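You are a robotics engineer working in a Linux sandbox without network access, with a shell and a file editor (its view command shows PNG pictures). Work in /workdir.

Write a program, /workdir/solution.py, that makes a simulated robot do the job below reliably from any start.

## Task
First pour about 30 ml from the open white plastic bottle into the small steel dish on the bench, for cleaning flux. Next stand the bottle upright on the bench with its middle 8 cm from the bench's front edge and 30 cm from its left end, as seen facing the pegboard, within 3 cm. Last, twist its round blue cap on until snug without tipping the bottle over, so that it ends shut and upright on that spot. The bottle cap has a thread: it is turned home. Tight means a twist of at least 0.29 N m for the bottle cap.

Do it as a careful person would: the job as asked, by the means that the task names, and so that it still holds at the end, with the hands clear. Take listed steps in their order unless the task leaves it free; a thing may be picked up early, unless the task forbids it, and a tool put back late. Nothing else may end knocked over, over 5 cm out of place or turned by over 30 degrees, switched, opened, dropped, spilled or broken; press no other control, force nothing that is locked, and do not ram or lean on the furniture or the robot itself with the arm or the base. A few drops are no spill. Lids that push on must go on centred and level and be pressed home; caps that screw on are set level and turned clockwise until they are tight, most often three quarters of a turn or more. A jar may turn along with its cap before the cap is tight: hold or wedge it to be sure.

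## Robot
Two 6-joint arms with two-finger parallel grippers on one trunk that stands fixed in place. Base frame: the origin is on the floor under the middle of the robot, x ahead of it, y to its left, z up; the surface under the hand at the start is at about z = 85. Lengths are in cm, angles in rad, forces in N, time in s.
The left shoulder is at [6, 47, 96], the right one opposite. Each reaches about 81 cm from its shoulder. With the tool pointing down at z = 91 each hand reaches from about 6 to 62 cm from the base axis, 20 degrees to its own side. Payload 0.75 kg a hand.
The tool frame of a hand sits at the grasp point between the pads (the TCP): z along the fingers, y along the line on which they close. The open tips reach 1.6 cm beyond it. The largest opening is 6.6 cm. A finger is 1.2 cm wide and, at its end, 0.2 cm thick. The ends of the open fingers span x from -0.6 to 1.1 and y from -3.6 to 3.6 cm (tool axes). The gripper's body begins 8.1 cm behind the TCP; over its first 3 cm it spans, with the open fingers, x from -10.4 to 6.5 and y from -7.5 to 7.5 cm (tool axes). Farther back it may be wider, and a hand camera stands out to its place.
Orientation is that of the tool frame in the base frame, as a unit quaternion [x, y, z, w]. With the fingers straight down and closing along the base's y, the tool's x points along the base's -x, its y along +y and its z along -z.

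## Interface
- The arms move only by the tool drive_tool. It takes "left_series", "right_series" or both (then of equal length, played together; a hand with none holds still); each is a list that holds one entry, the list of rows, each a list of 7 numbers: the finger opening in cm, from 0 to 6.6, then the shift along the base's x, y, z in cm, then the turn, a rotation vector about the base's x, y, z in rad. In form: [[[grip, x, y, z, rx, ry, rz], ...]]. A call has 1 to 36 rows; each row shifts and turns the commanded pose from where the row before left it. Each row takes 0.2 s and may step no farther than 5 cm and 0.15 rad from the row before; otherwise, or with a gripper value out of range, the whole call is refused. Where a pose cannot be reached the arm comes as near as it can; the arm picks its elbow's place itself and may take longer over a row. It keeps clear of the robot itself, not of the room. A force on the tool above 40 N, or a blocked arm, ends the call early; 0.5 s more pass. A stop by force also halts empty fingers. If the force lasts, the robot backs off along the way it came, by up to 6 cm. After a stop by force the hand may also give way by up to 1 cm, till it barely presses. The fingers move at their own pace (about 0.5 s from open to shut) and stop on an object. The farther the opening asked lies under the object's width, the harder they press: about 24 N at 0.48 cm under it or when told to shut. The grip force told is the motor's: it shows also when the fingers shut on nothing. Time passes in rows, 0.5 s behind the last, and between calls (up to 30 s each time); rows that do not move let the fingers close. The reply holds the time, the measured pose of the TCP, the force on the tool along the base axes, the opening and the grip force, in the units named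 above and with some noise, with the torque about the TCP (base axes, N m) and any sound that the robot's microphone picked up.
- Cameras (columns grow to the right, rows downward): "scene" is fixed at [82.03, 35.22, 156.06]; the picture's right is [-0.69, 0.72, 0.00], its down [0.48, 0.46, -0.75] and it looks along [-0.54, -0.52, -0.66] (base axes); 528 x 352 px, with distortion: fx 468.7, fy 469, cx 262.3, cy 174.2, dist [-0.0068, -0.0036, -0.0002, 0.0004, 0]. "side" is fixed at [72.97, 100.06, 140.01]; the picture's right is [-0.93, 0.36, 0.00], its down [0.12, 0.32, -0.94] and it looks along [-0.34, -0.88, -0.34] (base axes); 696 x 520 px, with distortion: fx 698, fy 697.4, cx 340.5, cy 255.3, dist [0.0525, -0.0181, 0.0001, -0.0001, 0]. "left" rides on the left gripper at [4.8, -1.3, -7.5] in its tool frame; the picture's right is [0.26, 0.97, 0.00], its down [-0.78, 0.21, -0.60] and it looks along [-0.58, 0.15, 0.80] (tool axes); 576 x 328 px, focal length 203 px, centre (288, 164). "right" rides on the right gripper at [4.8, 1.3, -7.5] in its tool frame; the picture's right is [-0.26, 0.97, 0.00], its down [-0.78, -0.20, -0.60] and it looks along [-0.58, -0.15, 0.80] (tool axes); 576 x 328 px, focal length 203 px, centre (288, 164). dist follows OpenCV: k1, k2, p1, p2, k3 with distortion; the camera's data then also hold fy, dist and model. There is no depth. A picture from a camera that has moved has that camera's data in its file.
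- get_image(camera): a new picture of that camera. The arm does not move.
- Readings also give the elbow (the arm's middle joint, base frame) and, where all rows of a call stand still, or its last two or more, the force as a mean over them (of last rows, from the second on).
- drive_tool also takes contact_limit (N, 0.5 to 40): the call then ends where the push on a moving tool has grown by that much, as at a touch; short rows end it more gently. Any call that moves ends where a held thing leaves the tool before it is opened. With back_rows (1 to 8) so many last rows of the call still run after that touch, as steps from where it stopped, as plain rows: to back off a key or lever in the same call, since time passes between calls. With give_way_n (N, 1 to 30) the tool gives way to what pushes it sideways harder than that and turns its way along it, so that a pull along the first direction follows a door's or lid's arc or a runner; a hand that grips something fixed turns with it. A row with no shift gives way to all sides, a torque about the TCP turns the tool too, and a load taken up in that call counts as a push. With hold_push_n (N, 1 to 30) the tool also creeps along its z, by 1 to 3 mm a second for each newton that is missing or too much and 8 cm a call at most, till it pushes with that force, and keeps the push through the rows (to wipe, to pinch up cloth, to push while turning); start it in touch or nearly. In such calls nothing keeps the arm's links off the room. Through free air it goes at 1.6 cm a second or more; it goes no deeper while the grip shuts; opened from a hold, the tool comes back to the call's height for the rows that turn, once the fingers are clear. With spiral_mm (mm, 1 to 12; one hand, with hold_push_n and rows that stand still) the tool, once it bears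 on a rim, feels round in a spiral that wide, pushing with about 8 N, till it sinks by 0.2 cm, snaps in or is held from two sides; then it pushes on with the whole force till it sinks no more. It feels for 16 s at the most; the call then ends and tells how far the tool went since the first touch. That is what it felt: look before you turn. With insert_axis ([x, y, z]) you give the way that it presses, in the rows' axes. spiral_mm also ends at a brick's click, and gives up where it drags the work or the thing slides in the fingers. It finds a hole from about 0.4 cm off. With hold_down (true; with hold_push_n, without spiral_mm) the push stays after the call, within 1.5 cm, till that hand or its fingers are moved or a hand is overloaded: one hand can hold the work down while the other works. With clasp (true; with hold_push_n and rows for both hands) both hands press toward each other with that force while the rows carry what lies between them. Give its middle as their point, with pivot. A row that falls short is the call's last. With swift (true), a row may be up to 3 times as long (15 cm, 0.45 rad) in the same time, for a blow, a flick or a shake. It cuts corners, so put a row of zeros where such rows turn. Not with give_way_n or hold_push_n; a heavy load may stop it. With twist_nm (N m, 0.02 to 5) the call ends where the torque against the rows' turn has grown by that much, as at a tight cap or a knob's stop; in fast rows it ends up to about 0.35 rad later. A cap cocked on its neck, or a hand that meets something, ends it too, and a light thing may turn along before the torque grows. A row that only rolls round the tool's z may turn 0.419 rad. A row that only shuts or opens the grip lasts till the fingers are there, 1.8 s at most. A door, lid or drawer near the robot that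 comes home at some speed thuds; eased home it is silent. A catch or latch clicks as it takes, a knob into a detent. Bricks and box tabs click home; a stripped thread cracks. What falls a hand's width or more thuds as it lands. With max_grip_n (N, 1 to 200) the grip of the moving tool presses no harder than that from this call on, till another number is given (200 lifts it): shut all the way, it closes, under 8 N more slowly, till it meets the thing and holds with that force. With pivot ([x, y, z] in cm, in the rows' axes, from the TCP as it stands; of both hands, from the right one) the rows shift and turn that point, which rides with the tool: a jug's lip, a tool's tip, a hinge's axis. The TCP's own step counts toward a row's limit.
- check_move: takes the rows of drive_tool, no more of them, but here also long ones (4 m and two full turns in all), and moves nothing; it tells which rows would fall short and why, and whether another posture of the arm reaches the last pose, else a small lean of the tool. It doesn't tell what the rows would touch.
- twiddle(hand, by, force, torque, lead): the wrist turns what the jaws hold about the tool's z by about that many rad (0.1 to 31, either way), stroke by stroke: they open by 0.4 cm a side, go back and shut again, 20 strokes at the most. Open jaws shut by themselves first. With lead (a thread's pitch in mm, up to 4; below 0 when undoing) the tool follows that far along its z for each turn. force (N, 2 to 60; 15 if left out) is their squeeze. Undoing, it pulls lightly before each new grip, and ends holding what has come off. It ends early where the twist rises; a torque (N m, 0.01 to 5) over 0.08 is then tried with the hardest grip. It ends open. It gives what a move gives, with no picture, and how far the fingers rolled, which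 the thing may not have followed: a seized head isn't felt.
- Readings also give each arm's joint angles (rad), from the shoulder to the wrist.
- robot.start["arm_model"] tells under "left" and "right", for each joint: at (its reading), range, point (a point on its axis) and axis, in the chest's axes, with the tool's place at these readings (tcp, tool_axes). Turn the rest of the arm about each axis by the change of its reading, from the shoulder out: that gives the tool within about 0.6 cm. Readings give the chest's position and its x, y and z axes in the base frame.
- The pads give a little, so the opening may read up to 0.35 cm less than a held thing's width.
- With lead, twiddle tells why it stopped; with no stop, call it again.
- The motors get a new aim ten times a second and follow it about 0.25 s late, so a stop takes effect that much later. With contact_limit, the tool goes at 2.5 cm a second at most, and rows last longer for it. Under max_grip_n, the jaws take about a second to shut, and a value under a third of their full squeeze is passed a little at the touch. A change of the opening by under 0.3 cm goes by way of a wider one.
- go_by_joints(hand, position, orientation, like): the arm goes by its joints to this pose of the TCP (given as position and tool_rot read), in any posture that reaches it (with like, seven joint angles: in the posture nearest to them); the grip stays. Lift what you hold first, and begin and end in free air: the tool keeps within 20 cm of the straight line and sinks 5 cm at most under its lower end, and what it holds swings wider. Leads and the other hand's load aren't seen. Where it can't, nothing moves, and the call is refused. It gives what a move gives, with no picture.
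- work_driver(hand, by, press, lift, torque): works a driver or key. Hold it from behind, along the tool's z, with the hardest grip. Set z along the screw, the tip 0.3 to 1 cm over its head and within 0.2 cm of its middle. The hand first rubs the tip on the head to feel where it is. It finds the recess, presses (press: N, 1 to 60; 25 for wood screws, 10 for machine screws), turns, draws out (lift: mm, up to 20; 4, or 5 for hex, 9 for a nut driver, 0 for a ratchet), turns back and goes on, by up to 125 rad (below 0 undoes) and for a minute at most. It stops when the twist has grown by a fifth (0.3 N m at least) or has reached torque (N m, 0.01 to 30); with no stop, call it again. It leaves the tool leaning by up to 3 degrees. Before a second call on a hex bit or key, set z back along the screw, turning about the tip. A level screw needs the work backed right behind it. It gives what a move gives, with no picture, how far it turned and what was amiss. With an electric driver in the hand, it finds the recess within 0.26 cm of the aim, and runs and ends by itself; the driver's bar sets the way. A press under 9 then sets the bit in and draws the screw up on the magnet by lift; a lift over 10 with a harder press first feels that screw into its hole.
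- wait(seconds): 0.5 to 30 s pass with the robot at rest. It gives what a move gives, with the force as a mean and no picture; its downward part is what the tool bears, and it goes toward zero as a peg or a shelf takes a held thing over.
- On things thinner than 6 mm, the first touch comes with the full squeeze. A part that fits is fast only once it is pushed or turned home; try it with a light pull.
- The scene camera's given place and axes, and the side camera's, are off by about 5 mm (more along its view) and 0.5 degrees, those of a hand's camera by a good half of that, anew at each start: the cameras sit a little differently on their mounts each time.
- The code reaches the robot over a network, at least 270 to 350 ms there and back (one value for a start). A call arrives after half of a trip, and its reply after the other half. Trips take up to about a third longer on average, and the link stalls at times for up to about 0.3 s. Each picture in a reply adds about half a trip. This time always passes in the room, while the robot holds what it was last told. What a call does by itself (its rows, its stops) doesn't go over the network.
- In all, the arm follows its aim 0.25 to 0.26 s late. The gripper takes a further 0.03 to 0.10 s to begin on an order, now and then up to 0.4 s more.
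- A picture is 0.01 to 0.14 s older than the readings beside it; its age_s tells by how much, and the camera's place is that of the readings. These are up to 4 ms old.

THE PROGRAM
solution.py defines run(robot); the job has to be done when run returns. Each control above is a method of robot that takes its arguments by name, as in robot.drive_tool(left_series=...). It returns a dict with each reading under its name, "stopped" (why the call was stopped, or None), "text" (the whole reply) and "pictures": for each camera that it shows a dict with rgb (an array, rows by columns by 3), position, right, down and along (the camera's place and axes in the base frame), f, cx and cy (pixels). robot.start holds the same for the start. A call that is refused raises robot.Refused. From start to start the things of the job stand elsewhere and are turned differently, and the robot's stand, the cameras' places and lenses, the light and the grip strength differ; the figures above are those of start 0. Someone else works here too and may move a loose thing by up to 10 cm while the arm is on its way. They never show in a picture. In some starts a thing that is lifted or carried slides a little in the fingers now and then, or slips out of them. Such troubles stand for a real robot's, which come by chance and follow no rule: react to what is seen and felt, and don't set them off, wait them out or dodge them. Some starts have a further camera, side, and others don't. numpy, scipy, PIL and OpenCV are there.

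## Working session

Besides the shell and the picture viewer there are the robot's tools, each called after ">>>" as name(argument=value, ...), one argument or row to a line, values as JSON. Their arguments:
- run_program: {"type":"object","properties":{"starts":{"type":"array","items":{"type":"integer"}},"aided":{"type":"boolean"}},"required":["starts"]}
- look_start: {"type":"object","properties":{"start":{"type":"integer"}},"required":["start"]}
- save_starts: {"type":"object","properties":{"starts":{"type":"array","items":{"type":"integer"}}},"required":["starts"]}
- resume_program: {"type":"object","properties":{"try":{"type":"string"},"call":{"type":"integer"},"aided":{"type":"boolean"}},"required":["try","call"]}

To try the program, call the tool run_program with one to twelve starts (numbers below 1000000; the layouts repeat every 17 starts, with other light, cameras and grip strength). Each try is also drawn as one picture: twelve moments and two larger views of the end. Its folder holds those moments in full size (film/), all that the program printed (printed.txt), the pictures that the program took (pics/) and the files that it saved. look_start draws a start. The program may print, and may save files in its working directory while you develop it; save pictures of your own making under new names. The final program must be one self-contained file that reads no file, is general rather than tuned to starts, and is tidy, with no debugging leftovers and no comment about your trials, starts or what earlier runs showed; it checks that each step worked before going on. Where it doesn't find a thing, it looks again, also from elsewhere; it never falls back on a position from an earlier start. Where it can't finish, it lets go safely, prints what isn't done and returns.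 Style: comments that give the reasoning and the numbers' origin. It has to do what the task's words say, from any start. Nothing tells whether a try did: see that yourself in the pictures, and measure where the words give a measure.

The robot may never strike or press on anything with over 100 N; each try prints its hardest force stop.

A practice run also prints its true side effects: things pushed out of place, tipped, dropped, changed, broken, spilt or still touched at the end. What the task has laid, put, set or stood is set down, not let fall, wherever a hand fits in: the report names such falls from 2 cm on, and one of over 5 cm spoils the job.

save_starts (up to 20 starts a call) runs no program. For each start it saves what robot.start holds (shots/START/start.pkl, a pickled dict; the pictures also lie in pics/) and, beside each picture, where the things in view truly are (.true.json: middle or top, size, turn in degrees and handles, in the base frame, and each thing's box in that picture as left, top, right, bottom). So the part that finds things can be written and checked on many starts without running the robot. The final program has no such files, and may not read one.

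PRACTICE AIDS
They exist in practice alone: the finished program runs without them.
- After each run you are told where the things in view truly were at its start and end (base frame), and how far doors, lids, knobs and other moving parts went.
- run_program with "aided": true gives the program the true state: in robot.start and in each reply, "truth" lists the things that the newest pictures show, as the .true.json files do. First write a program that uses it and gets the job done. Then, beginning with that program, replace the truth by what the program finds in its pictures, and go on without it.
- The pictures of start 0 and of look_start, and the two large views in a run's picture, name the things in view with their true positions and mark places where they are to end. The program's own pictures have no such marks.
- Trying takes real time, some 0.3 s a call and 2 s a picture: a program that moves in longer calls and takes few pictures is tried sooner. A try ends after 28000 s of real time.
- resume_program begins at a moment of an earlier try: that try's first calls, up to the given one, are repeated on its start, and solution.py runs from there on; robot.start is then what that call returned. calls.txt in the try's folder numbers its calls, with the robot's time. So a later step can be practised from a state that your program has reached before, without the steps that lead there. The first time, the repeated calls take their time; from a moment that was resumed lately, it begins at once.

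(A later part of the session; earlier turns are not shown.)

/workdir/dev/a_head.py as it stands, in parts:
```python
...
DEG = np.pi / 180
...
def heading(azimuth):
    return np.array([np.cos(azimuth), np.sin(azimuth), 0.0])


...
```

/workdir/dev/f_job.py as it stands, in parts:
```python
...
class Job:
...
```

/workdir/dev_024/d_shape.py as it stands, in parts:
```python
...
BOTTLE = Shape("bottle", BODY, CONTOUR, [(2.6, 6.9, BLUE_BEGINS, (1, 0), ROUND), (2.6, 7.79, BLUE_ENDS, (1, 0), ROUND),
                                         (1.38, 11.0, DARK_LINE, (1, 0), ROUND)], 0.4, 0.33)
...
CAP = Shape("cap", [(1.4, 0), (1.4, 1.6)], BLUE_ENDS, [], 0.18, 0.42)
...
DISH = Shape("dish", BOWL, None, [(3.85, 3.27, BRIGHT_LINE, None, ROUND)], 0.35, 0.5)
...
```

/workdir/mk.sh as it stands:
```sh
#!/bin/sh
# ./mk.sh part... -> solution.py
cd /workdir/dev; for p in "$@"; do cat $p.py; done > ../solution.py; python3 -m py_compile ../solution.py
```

>>> run_program(
  starts=[301,101,603,604,605,609],
  aided=true,
)

```text
start 301: the program ran to its end; ended at 84 s after 35 calls; force stops 0; side effects: none; picture: runs/044_start301/film.png
truly, at the start (base frame, cm): alcohol bottle middle [42.9, -9.6, 91.4], turned -93.0 degrees; steel dish middle [31.8, 4.2, 86.6], turned 174.0 degrees; bench left end top [41.0, 5.0, 85.0], turned -90.0 degrees; bottle cap middle [30.0, -15.0, 85.8], turned -90.0 degrees; flux brush middle [49.2, -0.1, 86.0], turned -86.0 degrees; tester socket lever middle [53.5, -26.0, 90.1], turned to 0.0 degrees (shut 0.0, open 85.0); windowed chip middle [50.3, -17.2, 85.9], turned -92.0 degrees; spare memory chip middle [50.2, -11.5, 85.8], turned -95.0 degrees; chip tray middle [52.2, -15.0, 85.4], turned -90.0 degrees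; windowed chip middle [54.1, -17.2, 85.9], turned -87.0 degrees; test key middle [54.2, -32.0, 87.8], slid to -0.0 (shut 0.0, open 0.2); spare memory chip middle [54.2, -11.5, 85.8], turned -86.0 degrees; memory chip tester middle [56.8, -29.0, 87.2], turned -90.0 degrees; cartridge middle [60.9, 4.8, 86.0], turned -93.0 degrees; cartridge middle [60.9, -2.7, 86.0], turned -85.0 degrees; block battery middle [60.2, -21.4, 85.8], turned -6.0 degrees
truly, at the end (base frame, cm): alcohol bottle middle [42.9, -9.6, 91.4], turned -93.0 degrees; steel dish middle [31.8, 4.2, 86.6], turned 174.0 degrees; bench left end top [41.0, 5.0, 85.0], turned -90.0 degrees; bottle cap middle [30.0, -15.0, 85.8], turned -90.0 degrees; tester socket lever middle [53.5, -26.0, 90.1], turned to 0.0 degrees (shut 0.0, open 85.0); windowed chip middle [50.3, -17.2, 85.9], turned -92.0 degrees; spare memory chip middle [50.2, -11.5, 85.8], turned -95.0 degrees; chip tray middle [52.2, -15.0, 85.4], turned -90.0 degrees; windowed chip middle [54.1, -17.2, 85.9], turned -87.0 degrees; test key middle [54.2, -32.0, 87.8], slid to -0.0 (shut 0.0, open 0.2); spare memory chip middle [54.2, -11.5, 85.8], turned -86.0 degrees; flux brush middle [49.2, -0.1, 86.0], turned -86.0 degrees; memory chip tester middle [56.8, -29.0, 87.2], turned -90.0 degrees; block battery middle [60.2, -21.4, 85.8], turned -6.0 degrees
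truly, parts that move: tester socket lever turns from 0 (shut) to 85 (open) degrees: 0 at the start, 0 to 0 on the way, 0 at the end; test key slides from 0 (shut) to 2 (open) mm: -0 at the start, -0 to -0 on the way, -0 at the end
spot [-0.4 -0.1] ['scene'] after 42 s
   {'scene': [1.0, 0.7], 'left': [-0.5, 0.1], 'right': None}
   {'scene': None, 'left': [-0.5, -0.7], 'right': None}
   {'scene': None, 'left': [-0.4, -0.1], 'right': None}

start 101: the program ran to its end; ended at 88 s after 35 calls; force stops 0; side effects: none; picture: runs/044_start101/film.png
truly, at the start (base frame, cm): alcohol bottle middle [41.8, 9.1, 91.4], turned -78.0 degrees; steel dish middle [29.5, 22.1, 86.6], turned 128.0 degrees; bench left end top [41.0, 10.0, 85.0], turned -90.0 degrees; bottle cap middle [30.0, -10.0, 85.8], turned -90.0 degrees; flux brush middle [49.2, 16.4, 86.0], turned -86.0 degrees; spare memory chip middle [50.2, -6.5, 85.8], turned -95.0 degrees; windowed chip middle [50.3, -12.2, 85.9], turned -92.0 degrees; tester socket lever middle [53.5, -21.0, 90.1], turned to 0.0 degrees (shut 0.0, open 85.0); chip tray middle [52.2, -10.0, 85.4], turned -90.0 degrees; spare memory chip middle [54.2, -6.5, 85.8], turned -86.0 degrees; windowed chip middle [54.1, -12.2, 85.9], turned -87.0 degrees; cartridge middle [60.9, 9.8, 86.0], turned -93.0 degrees; test key middle [54.2, -27.0, 87.8], slid to -0.0 (shut 0.0, open 0.2); memory chip tester middle [56.8, -24.0, 87.2], turned -90.0 degrees; cartridge middle [60.9, 2.3, 86.0], turned -85.0 degrees; block battery middle [60.2, -16.4, 85.8], turned -6.0 degrees
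truly, at the end (base frame, cm): alcohol bottle middle [41.8, 9.1, 91.4], turned -78.0 degrees; steel dish middle [29.5, 22.1, 86.6], turned 128.0 degrees; bench left end top [41.0, 10.0, 85.0], turned -90.0 degrees; bottle cap middle [30.0, -10.0, 85.8], turned -90.0 degrees; tester socket lever middle [53.5, -21.0, 90.1], turned to 0.0 degrees (shut 0.0, open 85.0); flux brush middle [49.2, 16.4, 86.0], turned -86.0 degrees; windowed chip middle [50.3, -12.2, 85.9], turned -92.0 degrees; test key middle [54.2, -27.0, 87.8], slid to -0.0 (shut 0.0, open 0.2); spare memory chip middle [50.2, -6.5, 85.8], turned -95.0 degrees; chip tray middle [52.2, -10.0, 85.4], turned -90.0 degrees; windowed chip middle [54.1, -12.2, 85.9], turned -87.0 degrees; memory chip tester middle [56.8, -24.0, 87.2], turned -90.0 degrees; spare memory chip middle [54.2, -6.5, 85.8], turned -86.0 degrees; block battery middle [62.0, -23.0, 88.8], turned -90.0 degrees
truly, parts that move: tester socket lever turns from 0 (shut) to 85 (open) degrees: 0 at the start, 0 to 0 on the way, 0 at the end; test key slides from 0 (shut) to 2 (open) mm: -0 at the start, -0 to -0 on the way, -0 at the end
spot [-0.1  0.3] ['scene'] after 44 s
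   {'scene': [-0.2, 0.1], 'left': [-0.0, 0.4], 'right': None}
   {'scene': [-0.2, -0.2], 'left': [0.6, 0.2], 'right': None}
   {'scene': None, 'left': [-0.0, 0.5], 'right': None}

start 603: the program ran to its end; ended at 72 s after 28 calls; force stops 0; side effects: none; picture: runs/044_start603/film.png
truly, at the start (base frame, cm): alcohol bottle middle [31.2, 5.2, 91.4], turned -95.0 degrees; steel dish middle [31.4, 14.9, 86.6], turned -29.0 degrees; bench left end top [41.0, 0.0, 85.0], turned -90.0 degrees; bottle cap middle [30.0, -20.0, 85.8], turned -90.0 degrees; spare memory chip middle [50.2, -16.5, 85.8], turned -95.0 degrees; windowed chip middle [50.3, -22.2, 85.9], turned -92.0 degrees; chip tray middle [52.2, -20.0, 85.4], turned -90.0 degrees; flux brush middle [49.2, 8.4, 86.0], turned -86.0 degrees; tester socket lever middle [53.5, -31.0, 90.1], turned to 0.0 degrees (shut 0.0, open 85.0); spare memory chip middle [54.2, -16.5, 85.8], turned -86.0 degrees; windowed chip middle [54.1, -22.2, 85.9], turned -87.0 degrees; test key middle [54.2, -37.0, 87.8], slid to -0.0 (shut 0.0, open 0.2); memory chip tester middle [56.8, -34.0, 87.2], turned -90.0 degrees; block battery middle [60.2, -26.4, 85.8], turned -6.0 degrees; cartridge middle [60.9, -7.7, 86.0], turned -85.0 degrees; block battery middle [62.0, -33.0, 88.8], turned -90.0 degrees
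truly, at the end (base frame, cm): alcohol bottle middle [31.2, 5.2, 91.4], turned -95.0 degrees; steel dish middle [31.4, 14.9, 86.6], turned -29.0 degrees; bench left end top [41.0, 0.0, 85.0], turned -90.0 degrees; bottle cap middle [30.0, -20.0, 85.8], turned -90.0 degrees; windowed chip middle [50.3, -22.2, 85.9], turned -92.0 degrees; spare memory chip middle [50.2, -16.5, 85.8], turned -95.0 degrees; tester socket lever middle [53.5, -31.0, 90.1], turned to 0.0 degrees (shut 0.0, open 85.0); flux brush middle [49.2, 8.4, 86.0], turned -86.0 degrees; chip tray middle [52.2, -20.0, 85.4], turned -90.0 degrees; windowed chip middle [54.1, -22.2, 85.9], turned -87.0 degrees; spare memory chip middle [54.2, -16.5, 85.8], turned -86.0 degrees; test key middle [54.2, -37.0, 87.8], slid to -0.0 (shut 0.0, open 0.2); memory chip tester middle [56.8, -34.0, 87.2], turned -90.0 degrees
truly, parts that move: tester socket lever turns from 0 (shut) to 85 (open) degrees: 0 at the start, 0 to 0 on the way, 0 at the end; test key slides from 0 (shut) to 2 (open) mm: -0 at the start, -0 to -0 on the way, -0 at the end; eraser timer dial turns from 0 (shut) to 270 (open) degrees: 0 at the start, 0 to 0 on the way, 0 at the end; eraser start key slides from 0 (shut) to 2 (open) mm: -0 at the start, -0 to -0 on the way, -0 at the end
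spot [1.1 0.1] ['scene'] after 6 s
   {'scene': [1.1, 0.1], 'left': [0.9, 0.0], 'right': None}
   {'scene': [1.1, 0.1], 'left': [0.5, 0.8], 'right': None}
   {'scene': [1.1, 0.1], 'left': [0.7, 0.5], 'right': None}

start 604: the program ran to its end; ended at 75 s after 28 calls; force stops 0; side effects: none; picture: runs/044_start604/film.png
truly, at the start (base frame, cm): alcohol bottle middle [48.5, 5.9, 91.4], turned 82.0 degrees; steel dish middle [32.5, 6.5, 86.6], turned 39.0 degrees; bench left end top [46.0, 0.0, 85.0], turned -90.0 degrees; bottle cap middle [35.0, -20.0, 85.8], turned -90.0 degrees; spare memory chip middle [55.2, -16.5, 85.8], turned -95.0 degrees; windowed chip middle [55.3, -22.2, 85.9], turned -92.0 degrees; chip tray middle [57.2, -20.0, 85.4], turned -90.0 degrees; flux brush middle [57.0, 0.0, 86.0], turned -86.0 degrees; spare memory chip middle [59.2, -16.5, 85.8], turned -86.0 degrees; windowed chip middle [59.1, -22.2, 85.9], turned -87.0 degrees; tester socket lever middle [58.5, -31.1, 90.1], turned to 0.0 degrees (shut 0.0, open 85.0)
truly, at the end (base frame, cm): alcohol bottle middle [48.5, 5.9, 91.4], turned 82.0 degrees; steel dish middle [32.5, 6.5, 86.6], turned 39.0 degrees; bench left end top [46.0, 0.0, 85.0], turned -90.0 degrees; bottle cap middle [35.0, -20.0, 85.8], turned -90.0 degrees; spare memory chip middle [55.2, -16.5, 85.8], turned -95.0 degrees; windowed chip middle [55.3, -22.2, 85.9], turned -92.0 degrees; tester socket lever middle [58.5, -31.1, 90.1], turned to 0.0 degrees (shut 0.0, open 85.0); chip tray middle [57.2, -20.0, 85.4], turned -90.0 degrees; windowed chip middle [59.1, -22.2, 85.9], turned -87.0 degrees; spare memory chip middle [59.2, -16.5, 85.8], turned -86.0 degrees
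truly, parts that move: tester socket lever turns from 0 (shut) to 85 (open) degrees: 0 at the start, 0 to 0 on the way, 0 at the end; test key slides from 0 (shut) to 2 (open) mm: -0 at the start, -0 to -0 on the way, -0 at the end
spot [ 1.  -0.2] ['scene'] after 6 s
   {'scene': [0.8, 0.0], 'left': [0.3, -0.2], 'right': None}
   {'scene': [0.9, 0.1], 'left': [-10.0, 1.4], 'right': None}
   {'scene': [1.0, -0.2], 'left': [-0.3, 0.7], 'right': None}

start 605: the program ran to its end; ended at 73 s after 28 calls; force stops 0; side effects: none; picture: runs/044_start605/film.png
truly, at the start (base frame, cm): alcohol bottle middle [44.8, -1.0, 91.4], turned -100.0 degrees; steel dish middle [33.4, 5.9, 86.6], turned -134.0 degrees; bench left end top [41.0, 5.0, 85.0], turned -90.0 degrees; bottle cap middle [30.0, -15.0, 85.8], turned -90.0 degrees; windowed chip middle [50.3, -17.2, 85.9], turned -92.0 degrees; tester socket lever middle [53.5, -26.1, 90.1], turned to 0.0 degrees (shut 0.0, open 85.0); spare memory chip middle [50.2, -11.5, 85.8], turned -95.0 degrees; chip tray middle [52.2, -15.0, 85.4], turned -90.0 degrees; windowed chip middle [54.1, -17.2, 85.9], turned -87.0 degrees; spare memory chip middle [54.2, -11.5, 85.8], turned -86.0 degrees; test key middle [54.2, -32.0, 87.8], slid to -0.0 (shut 0.0, open 0.2); flux brush middle [52.4, 5.0, 86.0], turned -86.0 degrees; memory chip tester middle [56.7, -29.0, 87.2], turned -90.0 degrees; block battery middle [60.1, -21.4, 85.8], turned -6.0 degrees; block battery middle [62.0, -28.1, 88.8], turned -90.0 degrees; cartridge middle [60.9, 4.8, 86.0], turned -93.0 degrees
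truly, at the end (base frame, cm): alcohol bottle middle [44.8, -1.0, 91.4], turned -100.0 degrees; steel dish middle [33.4, 5.9, 86.6], turned -134.0 degrees; bench left end top [41.0, 5.0, 85.0], turned -90.0 degrees; bottle cap middle [30.0, -15.0, 85.8], turned -90.0 degrees; tester socket lever middle [53.5, -26.1, 90.1], turned to 0.0 degrees (shut 0.0, open 85.0); windowed chip middle [50.3, -17.2, 85.9], turned -92.0 degrees; spare memory chip middle [50.2, -11.5, 85.8], turned -95.0 degrees; chip tray middle [52.2, -15.0, 85.4], turned -90.0 degrees; windowed chip middle [54.1, -17.2, 85.9], turned -87.0 degrees; test key middle [54.2, -32.0, 87.8], slid to -0.0 (shut 0.0, open 0.2); spare memory chip middle [54.2, -11.5, 85.8], turned -86.0 degrees; flux brush middle [52.4, 5.0, 86.0], turned -86.0 degrees; memory chip tester middle [56.7, -29.0, 87.2], turned -90.0 degrees; block battery middle [60.1, -21.4, 85.8], turned -6.0 degrees
truly, parts that move: tester socket lever turns from 0 (shut) to 85 (open) degrees: 0 at the start, 0 to 0 on the way, 0 at the end; test key slides from 0 (shut) to 2 (open) mm: -0 at the start, -0 to -0 on the way, -0 at the end; eraser timer dial turns from 0 (shut) to 270 (open) degrees: 0 at the start, 0 to 0 on the way, 0 at the end
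spot [-0.3  1.4] ['scene'] after 6 s
   {'scene': [-0.3, 1.5], 'left': [0.5, -0.9], 'right': None}
   {'scene': [-0.3, 1.4], 'left': [0.7, -0.5], 'right': None}
   {'scene': [-0.3, 1.4], 'left': [0.5, -0.6], 'right': None}

start 609: the program ran to its end; ended at 74 s after 28 calls; force stops 0; side effects: none; picture: runs/044_start609/film.png
truly, at the start (base frame, cm): alcohol bottle middle [40.4, 8.2, 91.4], turned -100.0 degrees; steel dish middle [37.6, 23.3, 86.6], turned -161.0 degrees; bench left end top [41.0, 10.0, 85.0], turned -90.0 degrees; bottle cap middle [30.0, -10.0, 85.8], turned -90.0 degrees; flux brush middle [49.2, 19.0, 86.0], turned -86.0 degrees; spare memory chip middle [50.2, -6.5, 85.8], turned -95.0 degrees; windowed chip middle [50.3, -12.2, 85.9], turned -92.0 degrees; chip tray middle [52.2, -10.0, 85.4], turned -90.0 degrees; tester socket lever middle [53.5, -21.0, 90.1], turned to 0.0 degrees (shut 0.0, open 85.0); spare memory chip middle [54.2, -6.5, 85.8], turned -86.0 degrees; windowed chip middle [54.1, -12.2, 85.9], turned -87.0 degrees; test key middle [54.2, -27.0, 87.8], slid to -0.0 (shut 0.0, open 0.2); cartridge middle [60.9, 9.8, 86.0], turned -93.0 degrees; memory chip tester middle [56.8, -24.0, 87.2], turned -90.0 degrees; block battery middle [60.2, -16.4, 85.8], turned -6.0 degrees; cartridge middle [60.9, 2.3, 86.0], turned -85.0 degrees
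truly, at the end (base frame, cm): alcohol bottle middle [40.4, 8.2, 91.4], turned -100.0 degrees; steel dish middle [37.6, 23.3, 86.6], turned -161.0 degrees; bench left end top [41.0, 10.0, 85.0], turned -90.0 degrees; bottle cap middle [30.0, -10.0, 85.8], turned -90.0 degrees; tester socket lever middle [53.5, -21.0, 90.1], turned to 0.0 degrees (shut 0.0, open 85.0); flux brush middle [49.2, 19.0, 86.0], turned -86.0 degrees; windowed chip middle [50.3, -12.2, 85.9], turned -92.0 degrees; test key middle [54.2, -27.0, 87.8], slid to -0.0 (shut 0.0, open 0.2); spare memory chip middle [50.2, -6.5, 85.8], turned -95.0 degrees; chip tray middle [52.2, -10.0, 85.4], turned -90.0 degrees; windowed chip middle [54.1, -12.2, 85.9], turned -87.0 degrees; memory chip tester middle [56.8, -24.0, 87.2], turned -90.0 degrees; spare memory chip middle [54.2, -6.5, 85.8], turned -86.0 degrees; block battery middle [62.0, -23.0, 88.8], turned -90.0 degrees; block battery middle [60.2, -16.4, 85.8], turned -6.0 degrees
truly, parts that move: tester socket lever turns from 0 (shut) to 85 (open) degrees: 0 at the start, 0 to 0 on the way, 0 at the end; test key slides from 0 (shut) to 2 (open) mm: -0 at the start, -0 to -0 on the way, -0 at the end
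spot [-0.1  1. ] ['scene'] after 7 s
   {'scene': [-0.1, 0.9], 'left': [0.0, 1.1], 'right': None}
   {'scene': [-0.1, 0.8], 'left': [0.2, 0.6], 'right': None}
   {'scene': [-0.3, 0.9], 'left': [0.2, 1.0], 'right': None}
```

```bash
cd /workdir && cat > dev/y_moved.py <<'E'


_survey = Job.survey
def survey(s):
    s.fixed = ['scene']
    _survey(s)
    if not hasattr(s, 'faked'):
        s.faked = True
        b = s.truth['alcohol bottle']['centre']
        k = {31.2: (BOTTLE, -20), 48.5: (BOTTLE, -120), 44.8: (DISH, 70), 41.5: (DISH, -10), 42.9: (CAP, -90), 41.3: (CAP, 10)}[round(b[0], 1)]
        s.places[k[0]] = s.places[k[0]] + 9 * heading(k[1] * DEG)
        print('faked', k[0].name, s.places[k[0]])
Job.survey = survey
E
./mk.sh a_head c_view d_shape d2_bench b_arm f_job z_dev y_moved
```

```text
(no output)
```

>>> run_program(
  starts=[501,604,605,606,301,608],
  aided=true,
)

```text
start 501: the program ran to its end; ended at 819 s after 294 calls; force stops 0; side effects: none; picture: runs/045_start501/film.png
truly, at the start (base frame, cm): alcohol bottle middle [31.2, 5.2, 91.4], turned -95.0 degrees; steel dish middle [31.4, 14.9, 86.6], turned -29.0 degrees; bench left end top [41.0, 0.0, 85.0], turned -90.0 degrees; bottle cap middle [30.0, -20.0, 85.8], turned -90.0 degrees; spare memory chip middle [50.2, -16.5, 85.8], turned -95.0 degrees; windowed chip middle [50.3, -22.2, 85.9], turned -92.0 degrees; flux brush middle [49.2, 8.4, 86.0], turned -86.0 degrees; chip tray middle [52.2, -20.0, 85.4], turned -90.0 degrees; tester socket lever middle [53.5, -31.1, 90.1], turned to 0.0 degrees (shut 0.0, open 85.0); spare memory chip middle [54.2, -16.5, 85.8], turned -86.0 degrees; windowed chip middle [54.1, -22.2, 85.9], turned -87.0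 degrees; test key middle [54.2, -37.0, 87.8], slid to -0.0 (shut 0.0, open 0.2); memory chip tester middle [56.7, -34.0, 87.2], turned -90.0 degrees; block battery middle [60.1, -26.4, 85.8], turned -6.0 degrees; cartridge middle [60.9, -7.7, 86.0], turned -85.0 degrees; block battery middle [62.0, -33.1, 88.8], turned -90.0 degrees
truly, at the end (base frame, cm): alcohol bottle middle [31.6, 6.7, 91.5], turned -73.0 degrees; steel dish middle [31.4, 14.9, 86.6], turned -29.0 degrees; bench left end top [41.0, 0.0, 85.0], turned -90.0 degrees; bottle cap middle [30.0, -20.0, 85.8], turned -90.0 degrees; tester socket lever middle [53.5, -31.1, 90.1], turned to 0.0 degrees (shut 0.0, open 85.0); windowed chip middle [50.3, -22.2, 85.9], turned -92.0 degrees; test key middle [54.2, -37.0, 87.8], slid to -0.0 (shut 0.0, open 0.2); spare memory chip middle [50.2, -16.5, 85.8], turned -95.0 degrees; chip tray middle [52.2, -20.0, 85.4], turned -90.0 degrees; windowed chip middle [54.1, -22.2, 85.9], turned -87.0 degrees; memory chip tester middle [56.7, -34.0, 87.2], turned -90.0 degrees; spare memory chip middle [54.2, -16.5, 85.8], turned -86.0 degrees; flux brush middle [49.2, 8.4, 86.0], turned -86.0 degrees
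truly, parts that move: tester socket lever turns from 0 (shut) to 85 (open) degrees: 0 at the start, 0 to 0 on the way, 0 at the end; test key slides from 0 (shut) to 2 (open) mm: -0 at the start, -0 to -0 on the way, -0 at the end; eraser start key slides from 0 (shut) to 2 (open) mm: -0 at the start, -0 to -0 on the way, -0 at the end; eraser drawer slides from 0 (shut) to 85 (open) mm: 0 at the start, 0 to 0 on the way, 0 at the end; eraser timer dial turns from 0 (shut) to 270 (open) degrees: 0 at the start, 0 to 0 on the way, 0 at the end
faked bottle [38.9332498   2.13211417 85.        ]
Starting afresh: the bottle is no longer before the left hand
Starting afresh: the bottle is not to be found within reach
Starting afresh: the bottle is not to be found within reach
Starting afresh: the bottle is not to be found within reach
Starting afresh: the bottle is not to be found within reach
Starting afresh: the bottle is not to be found within reach
Starting afresh: the bottle is not to be found within reach
Not done: pouring 30 ml into the dish; standing the bottle on its spot; twisting the cap tight

start 604: the program ran to its end; ended at 520 s after 315 calls; force stops 0; side effects: none; picture: runs/045_start604/film.png
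truly, at the start (base frame, cm): alcohol bottle middle [48.5, 5.9, 91.4], turned 82.0 degrees; steel dish middle [32.5, 6.5, 86.6], turned 39.0 degrees; bench left end top [46.0, 0.0, 85.0], turned -90.0 degrees; bottle cap middle [35.0, -20.0, 85.8], turned -90.0 degrees; spare memory chip middle [55.2, -16.5, 85.8], turned -95.0 degrees; windowed chip middle [55.3, -22.2, 85.9], turned -92.0 degrees; chip tray middle [57.2, -20.0, 85.4], turned -90.0 degrees; flux brush middle [57.0, 0.0, 86.0], turned -86.0 degrees; spare memory chip middle [59.2, -16.5, 85.8], turned -86.0 degrees; windowed chip middle [59.1, -22.2, 85.9], turned -87.0 degrees; tester socket lever middle [58.5, -31.1, 90.1], turned to 0.0 degrees (shut 0.0, open 85.0)
truly, at the end (base frame, cm): alcohol bottle middle [35.8, -10.6, 91.4], turned 48.0 degrees; steel dish middle [32.5, 6.5, 86.6], turned 39.0 degrees; bench left end top [46.0, 0.0, 85.0], turned -90.0 degrees; bottle cap middle [35.8, -10.6, 97.4], turned 17.0 degrees; tester socket lever middle [58.5, -31.1, 90.1], turned to 0.0 degrees (shut 0.0, open 85.0); windowed chip middle [55.3, -22.2, 85.9], turned -92.0 degrees; spare memory chip middle [55.2, -16.5, 85.8], turned -95.0 degrees; test key middle [59.2, -37.0, 87.8], slid to -0.0 (shut 0.0, open 0.2); chip tray middle [57.2, -20.0, 85.4], turned -90.0 degrees; windowed chip middle [59.1, -22.2, 85.9], turned -87.0 degrees
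truly, parts that move: tester socket lever turns from 0 (shut) to 85 (open) degrees: 0 at the start, 0 to 0 on the way, 0 at the end; test key slides from 0 (shut) to 2 (open) mm: -0 at the start, -0 to -0 on the way, -0 at the end; eraser drawer slides from 0 (shut) to 85 (open) mm: 0 at the start, 0 to 0 on the way, 0 at the end; eraser start key slides from 0 (shut) to 2 (open) mm: -0 at the start, -0 to -0 on the way, -0 at the end; eraser timer dial turns from 0 (shut) to 270 (open) degrees: 0 at the start, 0 to 0 on the way, 0 at the end
faked bottle [44.43925277 -1.55104374 85.        ]
Done: about 30 ml are poured, the bottle stands on its spot, and its cap is tight.

start 605: the program ran to its end; ended at 459 s after 290 calls; force stops 0; side effects: none; picture: runs/045_start605/film.png
truly, at the start (base frame, cm): alcohol bottle middle [44.8, -1.0, 91.4], turned -100.0 degrees; steel dish middle [33.4, 5.9, 86.6], turned -134.0 degrees; bench left end top [41.0, 5.0, 85.0], turned -90.0 degrees; bottle cap middle [30.0, -15.0, 85.8], turned -90.0 degrees; windowed chip middle [50.3, -17.2, 85.9], turned -92.0 degrees; tester socket lever middle [53.5, -26.1, 90.1], turned to 0.0 degrees (shut 0.0, open 85.0); spare memory chip middle [50.2, -11.5, 85.8], turned -95.0 degrees; chip tray middle [52.2, -15.0, 85.4], turned -90.0 degrees; windowed chip middle [54.1, -17.2, 85.9], turned -87.0 degrees; spare memory chip middle [54.2, -11.5, 85.8], turned -86.0 degrees; test key middle [54.2, -32.0, 87.8], slid to -0.0 (shut 0.0, open 0.2); flux brush middle [52.4, 5.0, 86.0], turned -86.0 degrees; memory chip tester middle [56.7, -29.0, 87.2], turned -90.0 degrees; block battery middle [60.1, -21.4, 85.8], turned -6.0 degrees; block battery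 middle [62.0, -28.1, 88.8], turned -90.0 degrees; cartridge middle [60.9, 4.8, 86.0], turned -93.0 degrees
truly, at the end (base frame, cm): alcohol bottle middle [30.2, -4.6, 91.4], turned -103.0 degrees; steel dish middle [33.4, 5.9, 86.6], turned -134.0 degrees; bench left end top [41.0, 5.0, 85.0], turned -90.0 degrees; bottle cap middle [30.2, -4.6, 97.4], turned -98.0 degrees; tester socket lever middle [53.5, -26.1, 90.1], turned to 0.0 degrees (shut 0.0, open 85.0); windowed chip middle [50.3, -17.2, 85.9], turned -92.0 degrees; spare memory chip middle [50.2, -11.5, 85.8], turned -95.0 degrees; memory chip tester middle [56.7, -29.0, 87.2], turned -90.0 degrees; chip tray middle [52.2, -15.0, 85.4], turned -90.0 degrees; windowed chip middle [54.1, -17.2, 85.9], turned -87.0 degrees; spare memory chip middle [54.2, -11.5, 85.8], turned -86.0 degrees
truly, parts that move: tester socket lever turns from 0 (shut) to 85 (open) degrees: 0 at the start, 0 to 0 on the way, 0 at the end; test key slides from 0 (shut) to 2 (open) mm: -0 at the start, -0 to -0 on the way, -0 at the end; eraser timer dial turns from 0 (shut) to 270 (open) degrees: 0 at the start, 0 to 0 on the way, 0 at the end; eraser start key slides from 0 (shut) to 2 (open) mm: -0 at the start, -0 to -0 on the way, -0 at the end; eraser drawer slides from 0 (shut) to 85 (open) mm: 0 at the start, 0 to 0 on the way, 0 at the end
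faked dish [36.01209075 15.96122747 85.        ]
Done: about 36 ml are poured, the bottle stands on its spot, and its cap is tight.

start 606: the program ran to its end; ended at 428 s after 251 calls; force stops 0; side effects: none; picture: runs/045_start606/film.png
truly, at the start (base frame, cm): alcohol bottle middle [41.5, 4.6, 91.4], turned 168.0 degrees; steel dish middle [29.9, 18.0, 86.6], turned -115.0 degrees; bench left end top [41.0, 5.0, 85.0], turned -90.0 degrees; bottle cap middle [30.0, -15.0, 85.8], turned -90.0 degrees; spare memory chip middle [50.2, -11.5, 85.8], turned -95.0 degrees; flux brush middle [49.2, 10.8, 86.0], turned -86.0 degrees; windowed chip middle [50.3, -17.2, 85.9], turned -92.0 degrees; chip tray middle [52.2, -15.0, 85.4], turned -90.0 degrees; spare memory chip middle [54.2, -11.5, 85.8], turned -86.0 degrees; tester socket lever middle [53.5, -26.1, 90.1], turned to 0.0 degrees (shut 0.0, open 85.0); windowed chip middle [54.1, -17.2, 85.9], turned -87.0 degrees; test key middle [54.2, -32.0, 87.8], slid to -0.0 (shut 0.0, open 0.2); cartridge middle [60.9, -2.7, 86.0], turned -85.0 degrees; memory chip tester middle [56.7, -29.0, 87.2], turned -90.0 degrees; block battery middle [60.1, -21.4, 85.8], turned -6.0 degrees; cartridge middle [60.9, 4.8, 86.0], turned -93.0 degrees
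truly, at the end (base frame, cm): alcohol bottle middle [30.5, -5.5, 91.4], turned 165.0 degrees; steel dish middle [29.9, 18.0, 86.6], turned -115.0 degrees; bench left end top [41.0, 5.0, 85.0], turned -90.0 degrees; bottle cap middle [30.5, -5.5, 97.4], turned 76.0 degrees; tester socket lever middle [53.5, -26.1, 90.1], turned to 0.0 degrees (shut 0.0, open 85.0); test key middle [54.2, -32.0, 87.8], slid to -0.0 (shut 0.0, open 0.2); windowed chip middle [50.3, -17.2, 85.9], turned -92.0 degrees; spare memory chip middle [50.2, -11.5, 85.8], turned -95.0 degrees; chip tray middle [52.2, -15.0, 85.4], turned -90.0 degrees; memory chip tester middle [56.7, -29.0, 87.2], turned -90.0 degrees; flux brush middle [49.2, 10.8, 86.0], turned -86.0 degrees; windowed chip middle [54.1, -17.2, 85.9], turned -87.0 degrees; spare memory chip middle [54.2, -11.5, 85.8], turned -86.0 degrees
truly, parts that move: tester socket lever turns from 0 (shut) to 85 (open) degrees: 0 at the start, 0 to 0 on the way, 0 at the end; test key slides from 0 (shut) to 2 (open) mm: -0 at the start, -0 to -0 on the way, -0 at the end; eraser drawer slides from 0 (shut) to 85 (open) mm: 0 at the start, 0 to 0 on the way, 0 at the end; eraser timer dial turns from 0 (shut) to 270 (open) degrees: 0 at the start, 0 to 0 on the way, 0 at the end; eraser start key slides from 0 (shut) to 2 (open) mm: -0 at the start, -0 to -0 on the way, -0 at the end
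faked dish [40.78627425 15.51193787 85.        ]
Done: about 31 ml are poured, the bottle stands on its spot, and its cap is tight.

start 301: the program ran to its end; ended at 423 s after 261 calls; force stops 0; side effects: none; picture: runs/045_start301/film.png
truly, at the start (base frame, cm): alcohol bottle middle [42.9, -9.6, 91.4], turned -93.0 degrees; steel dish middle [31.8, 4.2, 86.6], turned 174.0 degrees; bench left end top [41.0, 5.0, 85.0], turned -90.0 degrees; bottle cap middle [30.0, -15.0, 85.8], turned -90.0 degrees; flux brush middle [49.2, -0.1, 86.0], turned -86.0 degrees; tester socket lever middle [53.5, -26.0, 90.1], turned to 0.0 degrees (shut 0.0, open 85.0); windowed chip middle [50.3, -17.2, 85.9], turned -92.0 degrees; spare memory chip middle [50.2, -11.5, 85.8], turned -95.0 degrees; chip tray middle [52.2, -15.0, 85.4], turned -90.0 degrees; windowed chip middle [54.1, -17.2, 85.9], turned -87.0 degrees; test key middle [54.2, -32.0, 87.8], slid to -0.0 (shut 0.0, open 0.2); spare memory chip middle [54.2, -11.5, 85.8], turned -86.0 degrees; memory chip tester middle [56.8, -29.0, 87.2], turned -90.0 degrees; cartridge middle [60.9, 4.8, 86.0], turned -93.0 degrees; cartridge middle [60.9, -2.7, 86.0], turned -85.0 degrees; block battery middle [60.2, -21.4, 85.8], turned -6.0 degrees
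truly, at the end (base frame, cm): alcohol bottle middle [30.0, -4.5, 91.4], turned -88.0 degrees; steel dish middle [31.8, 4.2, 86.6], turned 175.0 degrees; bench left end top [41.0, 5.0, 85.0], turned -90.0 degrees; bottle cap middle [30.0, -4.5, 97.4], turned 57.0 degrees; tester socket lever middle [53.5, -26.0, 90.1], turned to 0.0 degrees (shut 0.0, open 85.0); test key middle [54.2, -32.0, 87.8], slid to -0.0 (shut 0.0, open 0.2); windowed chip middle [50.3, -17.2, 85.9], turned -92.0 degrees; spare memory chip middle [50.2, -11.5, 85.8], turned -95.0 degrees; memory chip tester middle [56.8, -29.0, 87.2], turned -90.0 degrees; chip tray middle [52.2, -15.0, 85.4], turned -90.0 degrees; windowed chip middle [54.1, -17.2, 85.9], turned -87.0 degrees; spare memory chip middle [54.2, -11.5, 85.8], turned -86.0 degrees
truly, parts that move: tester socket lever turns from 0 (shut) to 85 (open) degrees: 0 at the start, 0 to 0 on the way, 0 at the end; test key slides from 0 (shut) to 2 (open) mm: -0 at the start, -0 to -0 on the way, -0 at the end; eraser timer dial turns from 0 (shut) to 270 (open) degrees: 0 at the start, 0 to 0 on the way, 0 at the end; eraser drawer slides from 0 (shut) to 85 (open) mm: 0 at the start, 0 to 0 on the way, 0 at the end
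faked cap [ 31.34790606 -23.78833741  85.        ]
Done: about 28 ml are poured, the bottle stands on its spot, and its cap is tight.

start 608: the program ran to its end; ended at 528 s after 314 calls; force stops 0; side effects: none; picture: runs/045_start608/film.png
truly, at the start (base frame, cm): alcohol bottle middle [41.3, 13.8, 91.4], turned -39.0 degrees; steel dish middle [29.0, 16.1, 86.6], turned -92.0 degrees; bench left end top [41.0, 10.0, 85.0], turned -90.0 degrees; bottle cap middle [30.0, -10.0, 85.8], turned -90.0 degrees; spare memory chip middle [50.2, -6.5, 85.8], turned -95.0 degrees; flux brush middle [49.2, 13.1, 86.0], turned -86.0 degrees; windowed chip middle [50.3, -12.2, 85.9], turned -92.0 degrees; chip tray middle [52.2, -10.0, 85.4], turned -90.0 degrees; spare memory chip middle [54.2, -6.5, 85.8], turned -86.0 degrees; windowed chip middle [54.1, -12.2, 85.9], turned -87.0 degrees; tester socket lever middle [53.5, -21.0, 90.1], turned to 0.0 degrees (shut 0.0, open 85.0); test key middle [54.2, -27.0, 87.8], slid to -0.0 (shut 0.0, open 0.2); cartridge middle [60.9, 9.8, 86.0], turned -93.0 degrees; cartridge middle [60.9, 2.3, 86.0], turned -85.0 degrees; block battery middle [60.2, -16.4, 85.8], turned -6.0 degrees; memory chip tester middle [56.8, -24.0, 87.2], turned -90.0 degrees
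truly, at the end (base frame, cm): alcohol bottle middle [30.2, 0.3, 91.4], turned -81.0 degrees; steel dish middle [29.0, 16.1, 86.6], turned -92.0 degrees; bench left end top [41.0, 10.0, 85.0], turned -90.0 degrees; bottle cap middle [30.2, 0.3, 97.4], turned 27.0 degrees; tester socket lever middle [53.5, -21.0, 90.1], turned to 0.0 degrees (shut 0.0, open 85.0); test key middle [54.2, -27.0, 87.8], slid to -0.0 (shut 0.0, open 0.2); flux brush middle [49.2, 13.1, 86.0], turned -86.0 degrees; windowed chip middle [50.3, -12.2, 85.9], turned -92.0 degrees; memory chip tester middle [56.8, -24.0, 87.2], turned -90.0 degrees; windowed chip middle [54.1, -12.2, 85.9], turned -87.0 degrees; chip tray middle [52.2, -10.0, 85.4], turned -90.0 degrees; spare memory chip middle [50.2, -6.5, 85.8], turned -95.0 degrees
truly, parts that move: tester socket lever turns from 0 (shut) to 85 (open) degrees: 0 at the start, 0 to 0 on the way, 0 at the end; test key slides from 0 (shut) to 2 (open) mm: -0 at the start, -0 to -0 on the way, -0 at the end; eraser start key slides from 0 (shut) to 2 (open) mm: -0 at the start, -0 to -0 on the way, -0 at the end; eraser drawer slides from 0 (shut) to 85 (open) mm: 0 at the start, 0 to 0 on the way, 0 at the end; eraser timer dial turns from 0 (shut) to 270 (open) degrees: 0 at the start, 0 to 0 on the way, 0 at the end
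faked cap [38.92103023 -7.97680938 85.        ]
Done: about 32 ml are poured, the bottle stands on its spot, and its cap is tight.
```

```bash
cd /workdir && head -45 runs/045_start501/notes.txt | cut -c1-260; echo; head -16 runs/045_start604/notes.txt | cut -c1-240
```

```text
6 c7 p2  candidates bottle [30.48, 5.21, 0.48] [65.94, -18.25, 0.34] [26.81, 16.74, 0.28] <b [31.2, 5.2, 91.4] t0 y-95>
6 c7 p2  candidates dish [30.68, 15.18, 0.61] [66.37, -19.99, 0.53] [65.1, -5.58, 0.42] <d [31.4, 14.9, 86.6] t0 y-29>
6 c7 p2  candidates cap [29.3, -20.12, 1.07] [60.4, -26.42, 0.73] <c [30.0, -20.0, 85.8] t0 y-90>
6 c7 p2  edges ['scene', [29.3, -10.19, 85.0]] ['left', [30.04, -9.72, 85.0]] 2
41 c9 p2   way -20.0 0.45 4.3
45 c12 p3  locate bottle [38.93, 2.13, 85.0] [40.96, 3.01, 81.11] [-0.05, 0.0, 1.0] 0.37 <b [31.2, 5.2, 91.4] t0 y-95>
45 c13 p4  spot scene None None [29.3, -10.19, 85.0] arm [40.96, 3.01, 85.0] <b [31.2, 5.2, 91.4] t0 y-95>
45 c13 p4   way 5.0 0.42 3.02
52 c16 p5  near [32.98, 2.56, 90.92] None <b [31.3, 4.1, 91.4] t0 y-102>
52 c16 p5 TROUBLE the bottle is no longer before the left hand <b [31.3, 4.1, 91.4] t0 y-102> <c [30.0, -20.0, 85.8] t0 y-90> <d [31.4, 14.9, 86.6] t0 y-29>
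63 c19 p5   way -20.0 0.41 3.86
68 c22 p6  locate bottle [40.96, 3.01, 85.0] [51.27, 0.89, 86.14] [0.03, 0.02, 1.0] 0.33 <b [31.6, 6.7, 91.5] t29 y-73>
68 c22 p6   way -15.0 0.37 6.63
73 c25 p7  locate bottle [51.27, 0.89, 85.0] <b [31.6, 6.7, 91.5] t29 y-73>
84 c32 p10  candidates bottle [60.6, -17.02, 0.39] [67.49, -18.26, 0.38] [31.62, 8.35, 0.33] <b [31.6, 6.7, 91.5] t29 y-73>
84 c32 p10  locate bottle [60.6, -17.02, 85.0] <b [31.6, 6.7, 91.5] t29 y-73>
84 c32 p10  locate bottle [67.49, -18.26, 85.0] <b [31.6, 6.7, 91.5] t29 y-73>
84 c32 p10   way -20.0 0.56 1.75
103 c35 p11  locate bottle [31.62, 8.35, 85.0] <b [31.6, 6.7, 91.5] t29 y-73>
114 c42 p14  candidates bottle [31.62, 8.35, 0.47] [27.36, 11.58, 0.41] [51.23, -32.18, 0.34] <b [31.6, 6.7, 91.5] t29 y-73>
114 c42 p14   way -20.0 0.56 1.75
131 c45 p15  locate bottle [31.62, 8.35, 85.0] <b [31.6, 6.7, 91.5] t29 y-73>
131 c45 p15   way -20.0 0.52 1.28
136 c48 p16  locate bottle [27.36, 11.58, 85.0] <b [31.6, 6.7, 91.5] t29 y-73>
136 c48 p16  locate bottle [51.23, -32.18, 85.0] <b [31.6, 6.7, 91.5] t29 y-73>
148 c55 p19  candidates bottle [58.05, -3.42, 0.36] [31.77, 8.19, 0.32] [70.32, -5.44, 0.3] <b [31.6, 6.7, 91.5] t29 y-73>
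148 c55 p19   way -20.0 0.2 4.47
167 c58 p20  locate bottle [58.05, -3.42, 85.0] <b [31.6, 6.7, 91.5] t29 y-73>
167 c58 p20 TROUBLE the bottle is not to be found within reach <b [31.6, 6.7, 91.5] t29 y-73> <c [30.0, -20.0, 85.8] t0 y-90> <d [31.4, 14.9, 86.6] t0 y-29>
189 c70 p23  candidates bottle [67.48, -18.23, 0.38] [31.63, 8.35, 0.33] [62.4, -16.81, 0.31] <b [31.6, 6.7, 91.5] t29 y-73>
206 c72 p23  locate bottle [67.48, -18.23, 85.0] <b [31.6, 6.7, 91.5] t29 y-73>
213 c79 p26  candidates bottle [67.47, -18.3, 0.42] [60.29, -17.13, 0.33] [31.62, 8.35, 0.33] <b [31.6, 6.7, 91.5] t29 y-73>
213 c79 p26  locate bottle [67.47, -18.3, 85.0] <b [31.6, 6.7, 91.5] t29 y-73>
213 c79 p26  locate bottle [60.29, -17.13, 85.0] <b [31.6, 6.7, 91.5] t29 y-73>
213 c79 p26   way -20.0 0.56 1.75
231 c82 p27  locate bottle [31.62, 8.35, 85.0] <b [31.6, 6.7, 91.5] t29 y-73>
241 c89 p30  candidates bottle [31.62, 8.36, 0.48] [27.27, 11.67, 0.41] [58.87, -26.82, 0.34] <b [31.6, 6.7, 91.5] t29 y-73>
241 c89 p30   way -20.0 0.56 1.75
260 c92 p31  locate bottle [31.62, 8.36, 85.0] <b [31.6, 6.7, 91.5] t29 y-73>
260 c92 p31   way 30.0 0.34 1.74
266 c95 p32  locate bottle [27.27, 11.67, 85.0] <b [31.6, 6.7, 91.5] t29 y-73>
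266 c95 p32  locate bottle [58.87, -26.82, 85.0] <b [31.6, 6.7, 91.5] t29 y-73>
279 c102 p35  candidates bottle [32.11, 8.04, 0.32] [54.94, -1.67, 0.27] [61.35, 0.66, 0.27] <b [31.6, 6.7, 91.5] t29 y-73>
279 c102 p35 TROUBLE the bottle is not to be found within reach <b [31.6, 6.7, 91.5] t29 y-73> <c [30.0, -20.0, 85.8] t0 y-90> <d [31.4, 14.9, 86.6] t0 y-29>
308 c113 p38  candidates bottle [31.63, 8.35, 0.33] [63.48, -17.05, 0.33] [70.74, -18.48, 0.32] <b [31.6, 6.7, 91.5] t29 y-73>

6 c7 p2  candidates bottle [48.94, 6.24, 0.48] [28.57, 25.87, 0.42] [61.16, -17.48, 0.32] <b [48.5, 5.9, 91.4] t0 y82>
6 c7 p2  candidates dish [33.18, 6.58, 0.94] [31.56, 27.14, 0.53] [67.6, -18.25, 0.39] <d [32.5, 6.5, 86.6] t0 y39>
6 c7 p2  candidates cap [35.68, -19.74, 1.18] [62.19, -25.46, 0.75] [66.89, 2.0, 0.47] <c [35.0, -20.0, 85.8] t0 y-90>
6 c7 p2  edges ['scene', [35.98, -10.19, 85.0]] ['left', [34.75, -9.32, 85.0]] 2
40 c9 p2   way -10.0 0.45 2.6
45 c12 p3  locate bottle [44.44, -1.55, 85.0] [49.14, 5.63, 85.5] [-0.0, -0.04, 1.0] 0.65 <b [48.5, 5.9, 91.4] t0 y82>
45 c12 p3   way -15.0 0.35 2.36
50 c15 p4  locate bottle [49.14, 5.63, 85.0] [49.69, 5.99, 84.84] [-0.05, -0.04, 1.0] 0.57 <b [48.5, 5.9, 91.4] t0 y82>
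50 c16 p5  spot scene [48.94, 6.24, 84.99] 0.48 [35.98, -10.19, 85.0] arm [49.69, 5.99, 85.0] <b [48.5, 5.9, 91.4] t0 y82>
50 c16 p5   way 15.0 0.36 2.54
57 c19 p6  near [41.98, 4.23, 93.82] [[49.42, 5.6, 85.34], [0.04, -2.65], 0.61] <b [48.5, 5.9, 91.4] t0 y82>
62 c21 p6    settle left [0.04, -0.17, -0.01] [0.05, 0.04, -0.1]
64 c22 p6    settle left [-0.02, 0.09, -0.04] [-0.08, -0.02, 0.36]
64 c23 p7  near [45.1, 3.95, 92.33] [[49.43, 5.25, 85.19], [-0.28, -0.08], 0.6] <b [48.5, 5.9, 91.4] t0 y82>
67 c25 p8  near [49.42, 5.21, 91.43] [[49.51, 5.32, 85.06], [-0.65, 0.31], 0.56] <b [48.5, 5.9, 91.4] t0 y82>
70 c27 p9   hold left [5.63, -0.32, 3.1] [-0.88, 0.01, -0.48] 0.5 slid 0.33 <b [48.7, 5.4, 91.4] t0 y82>
```

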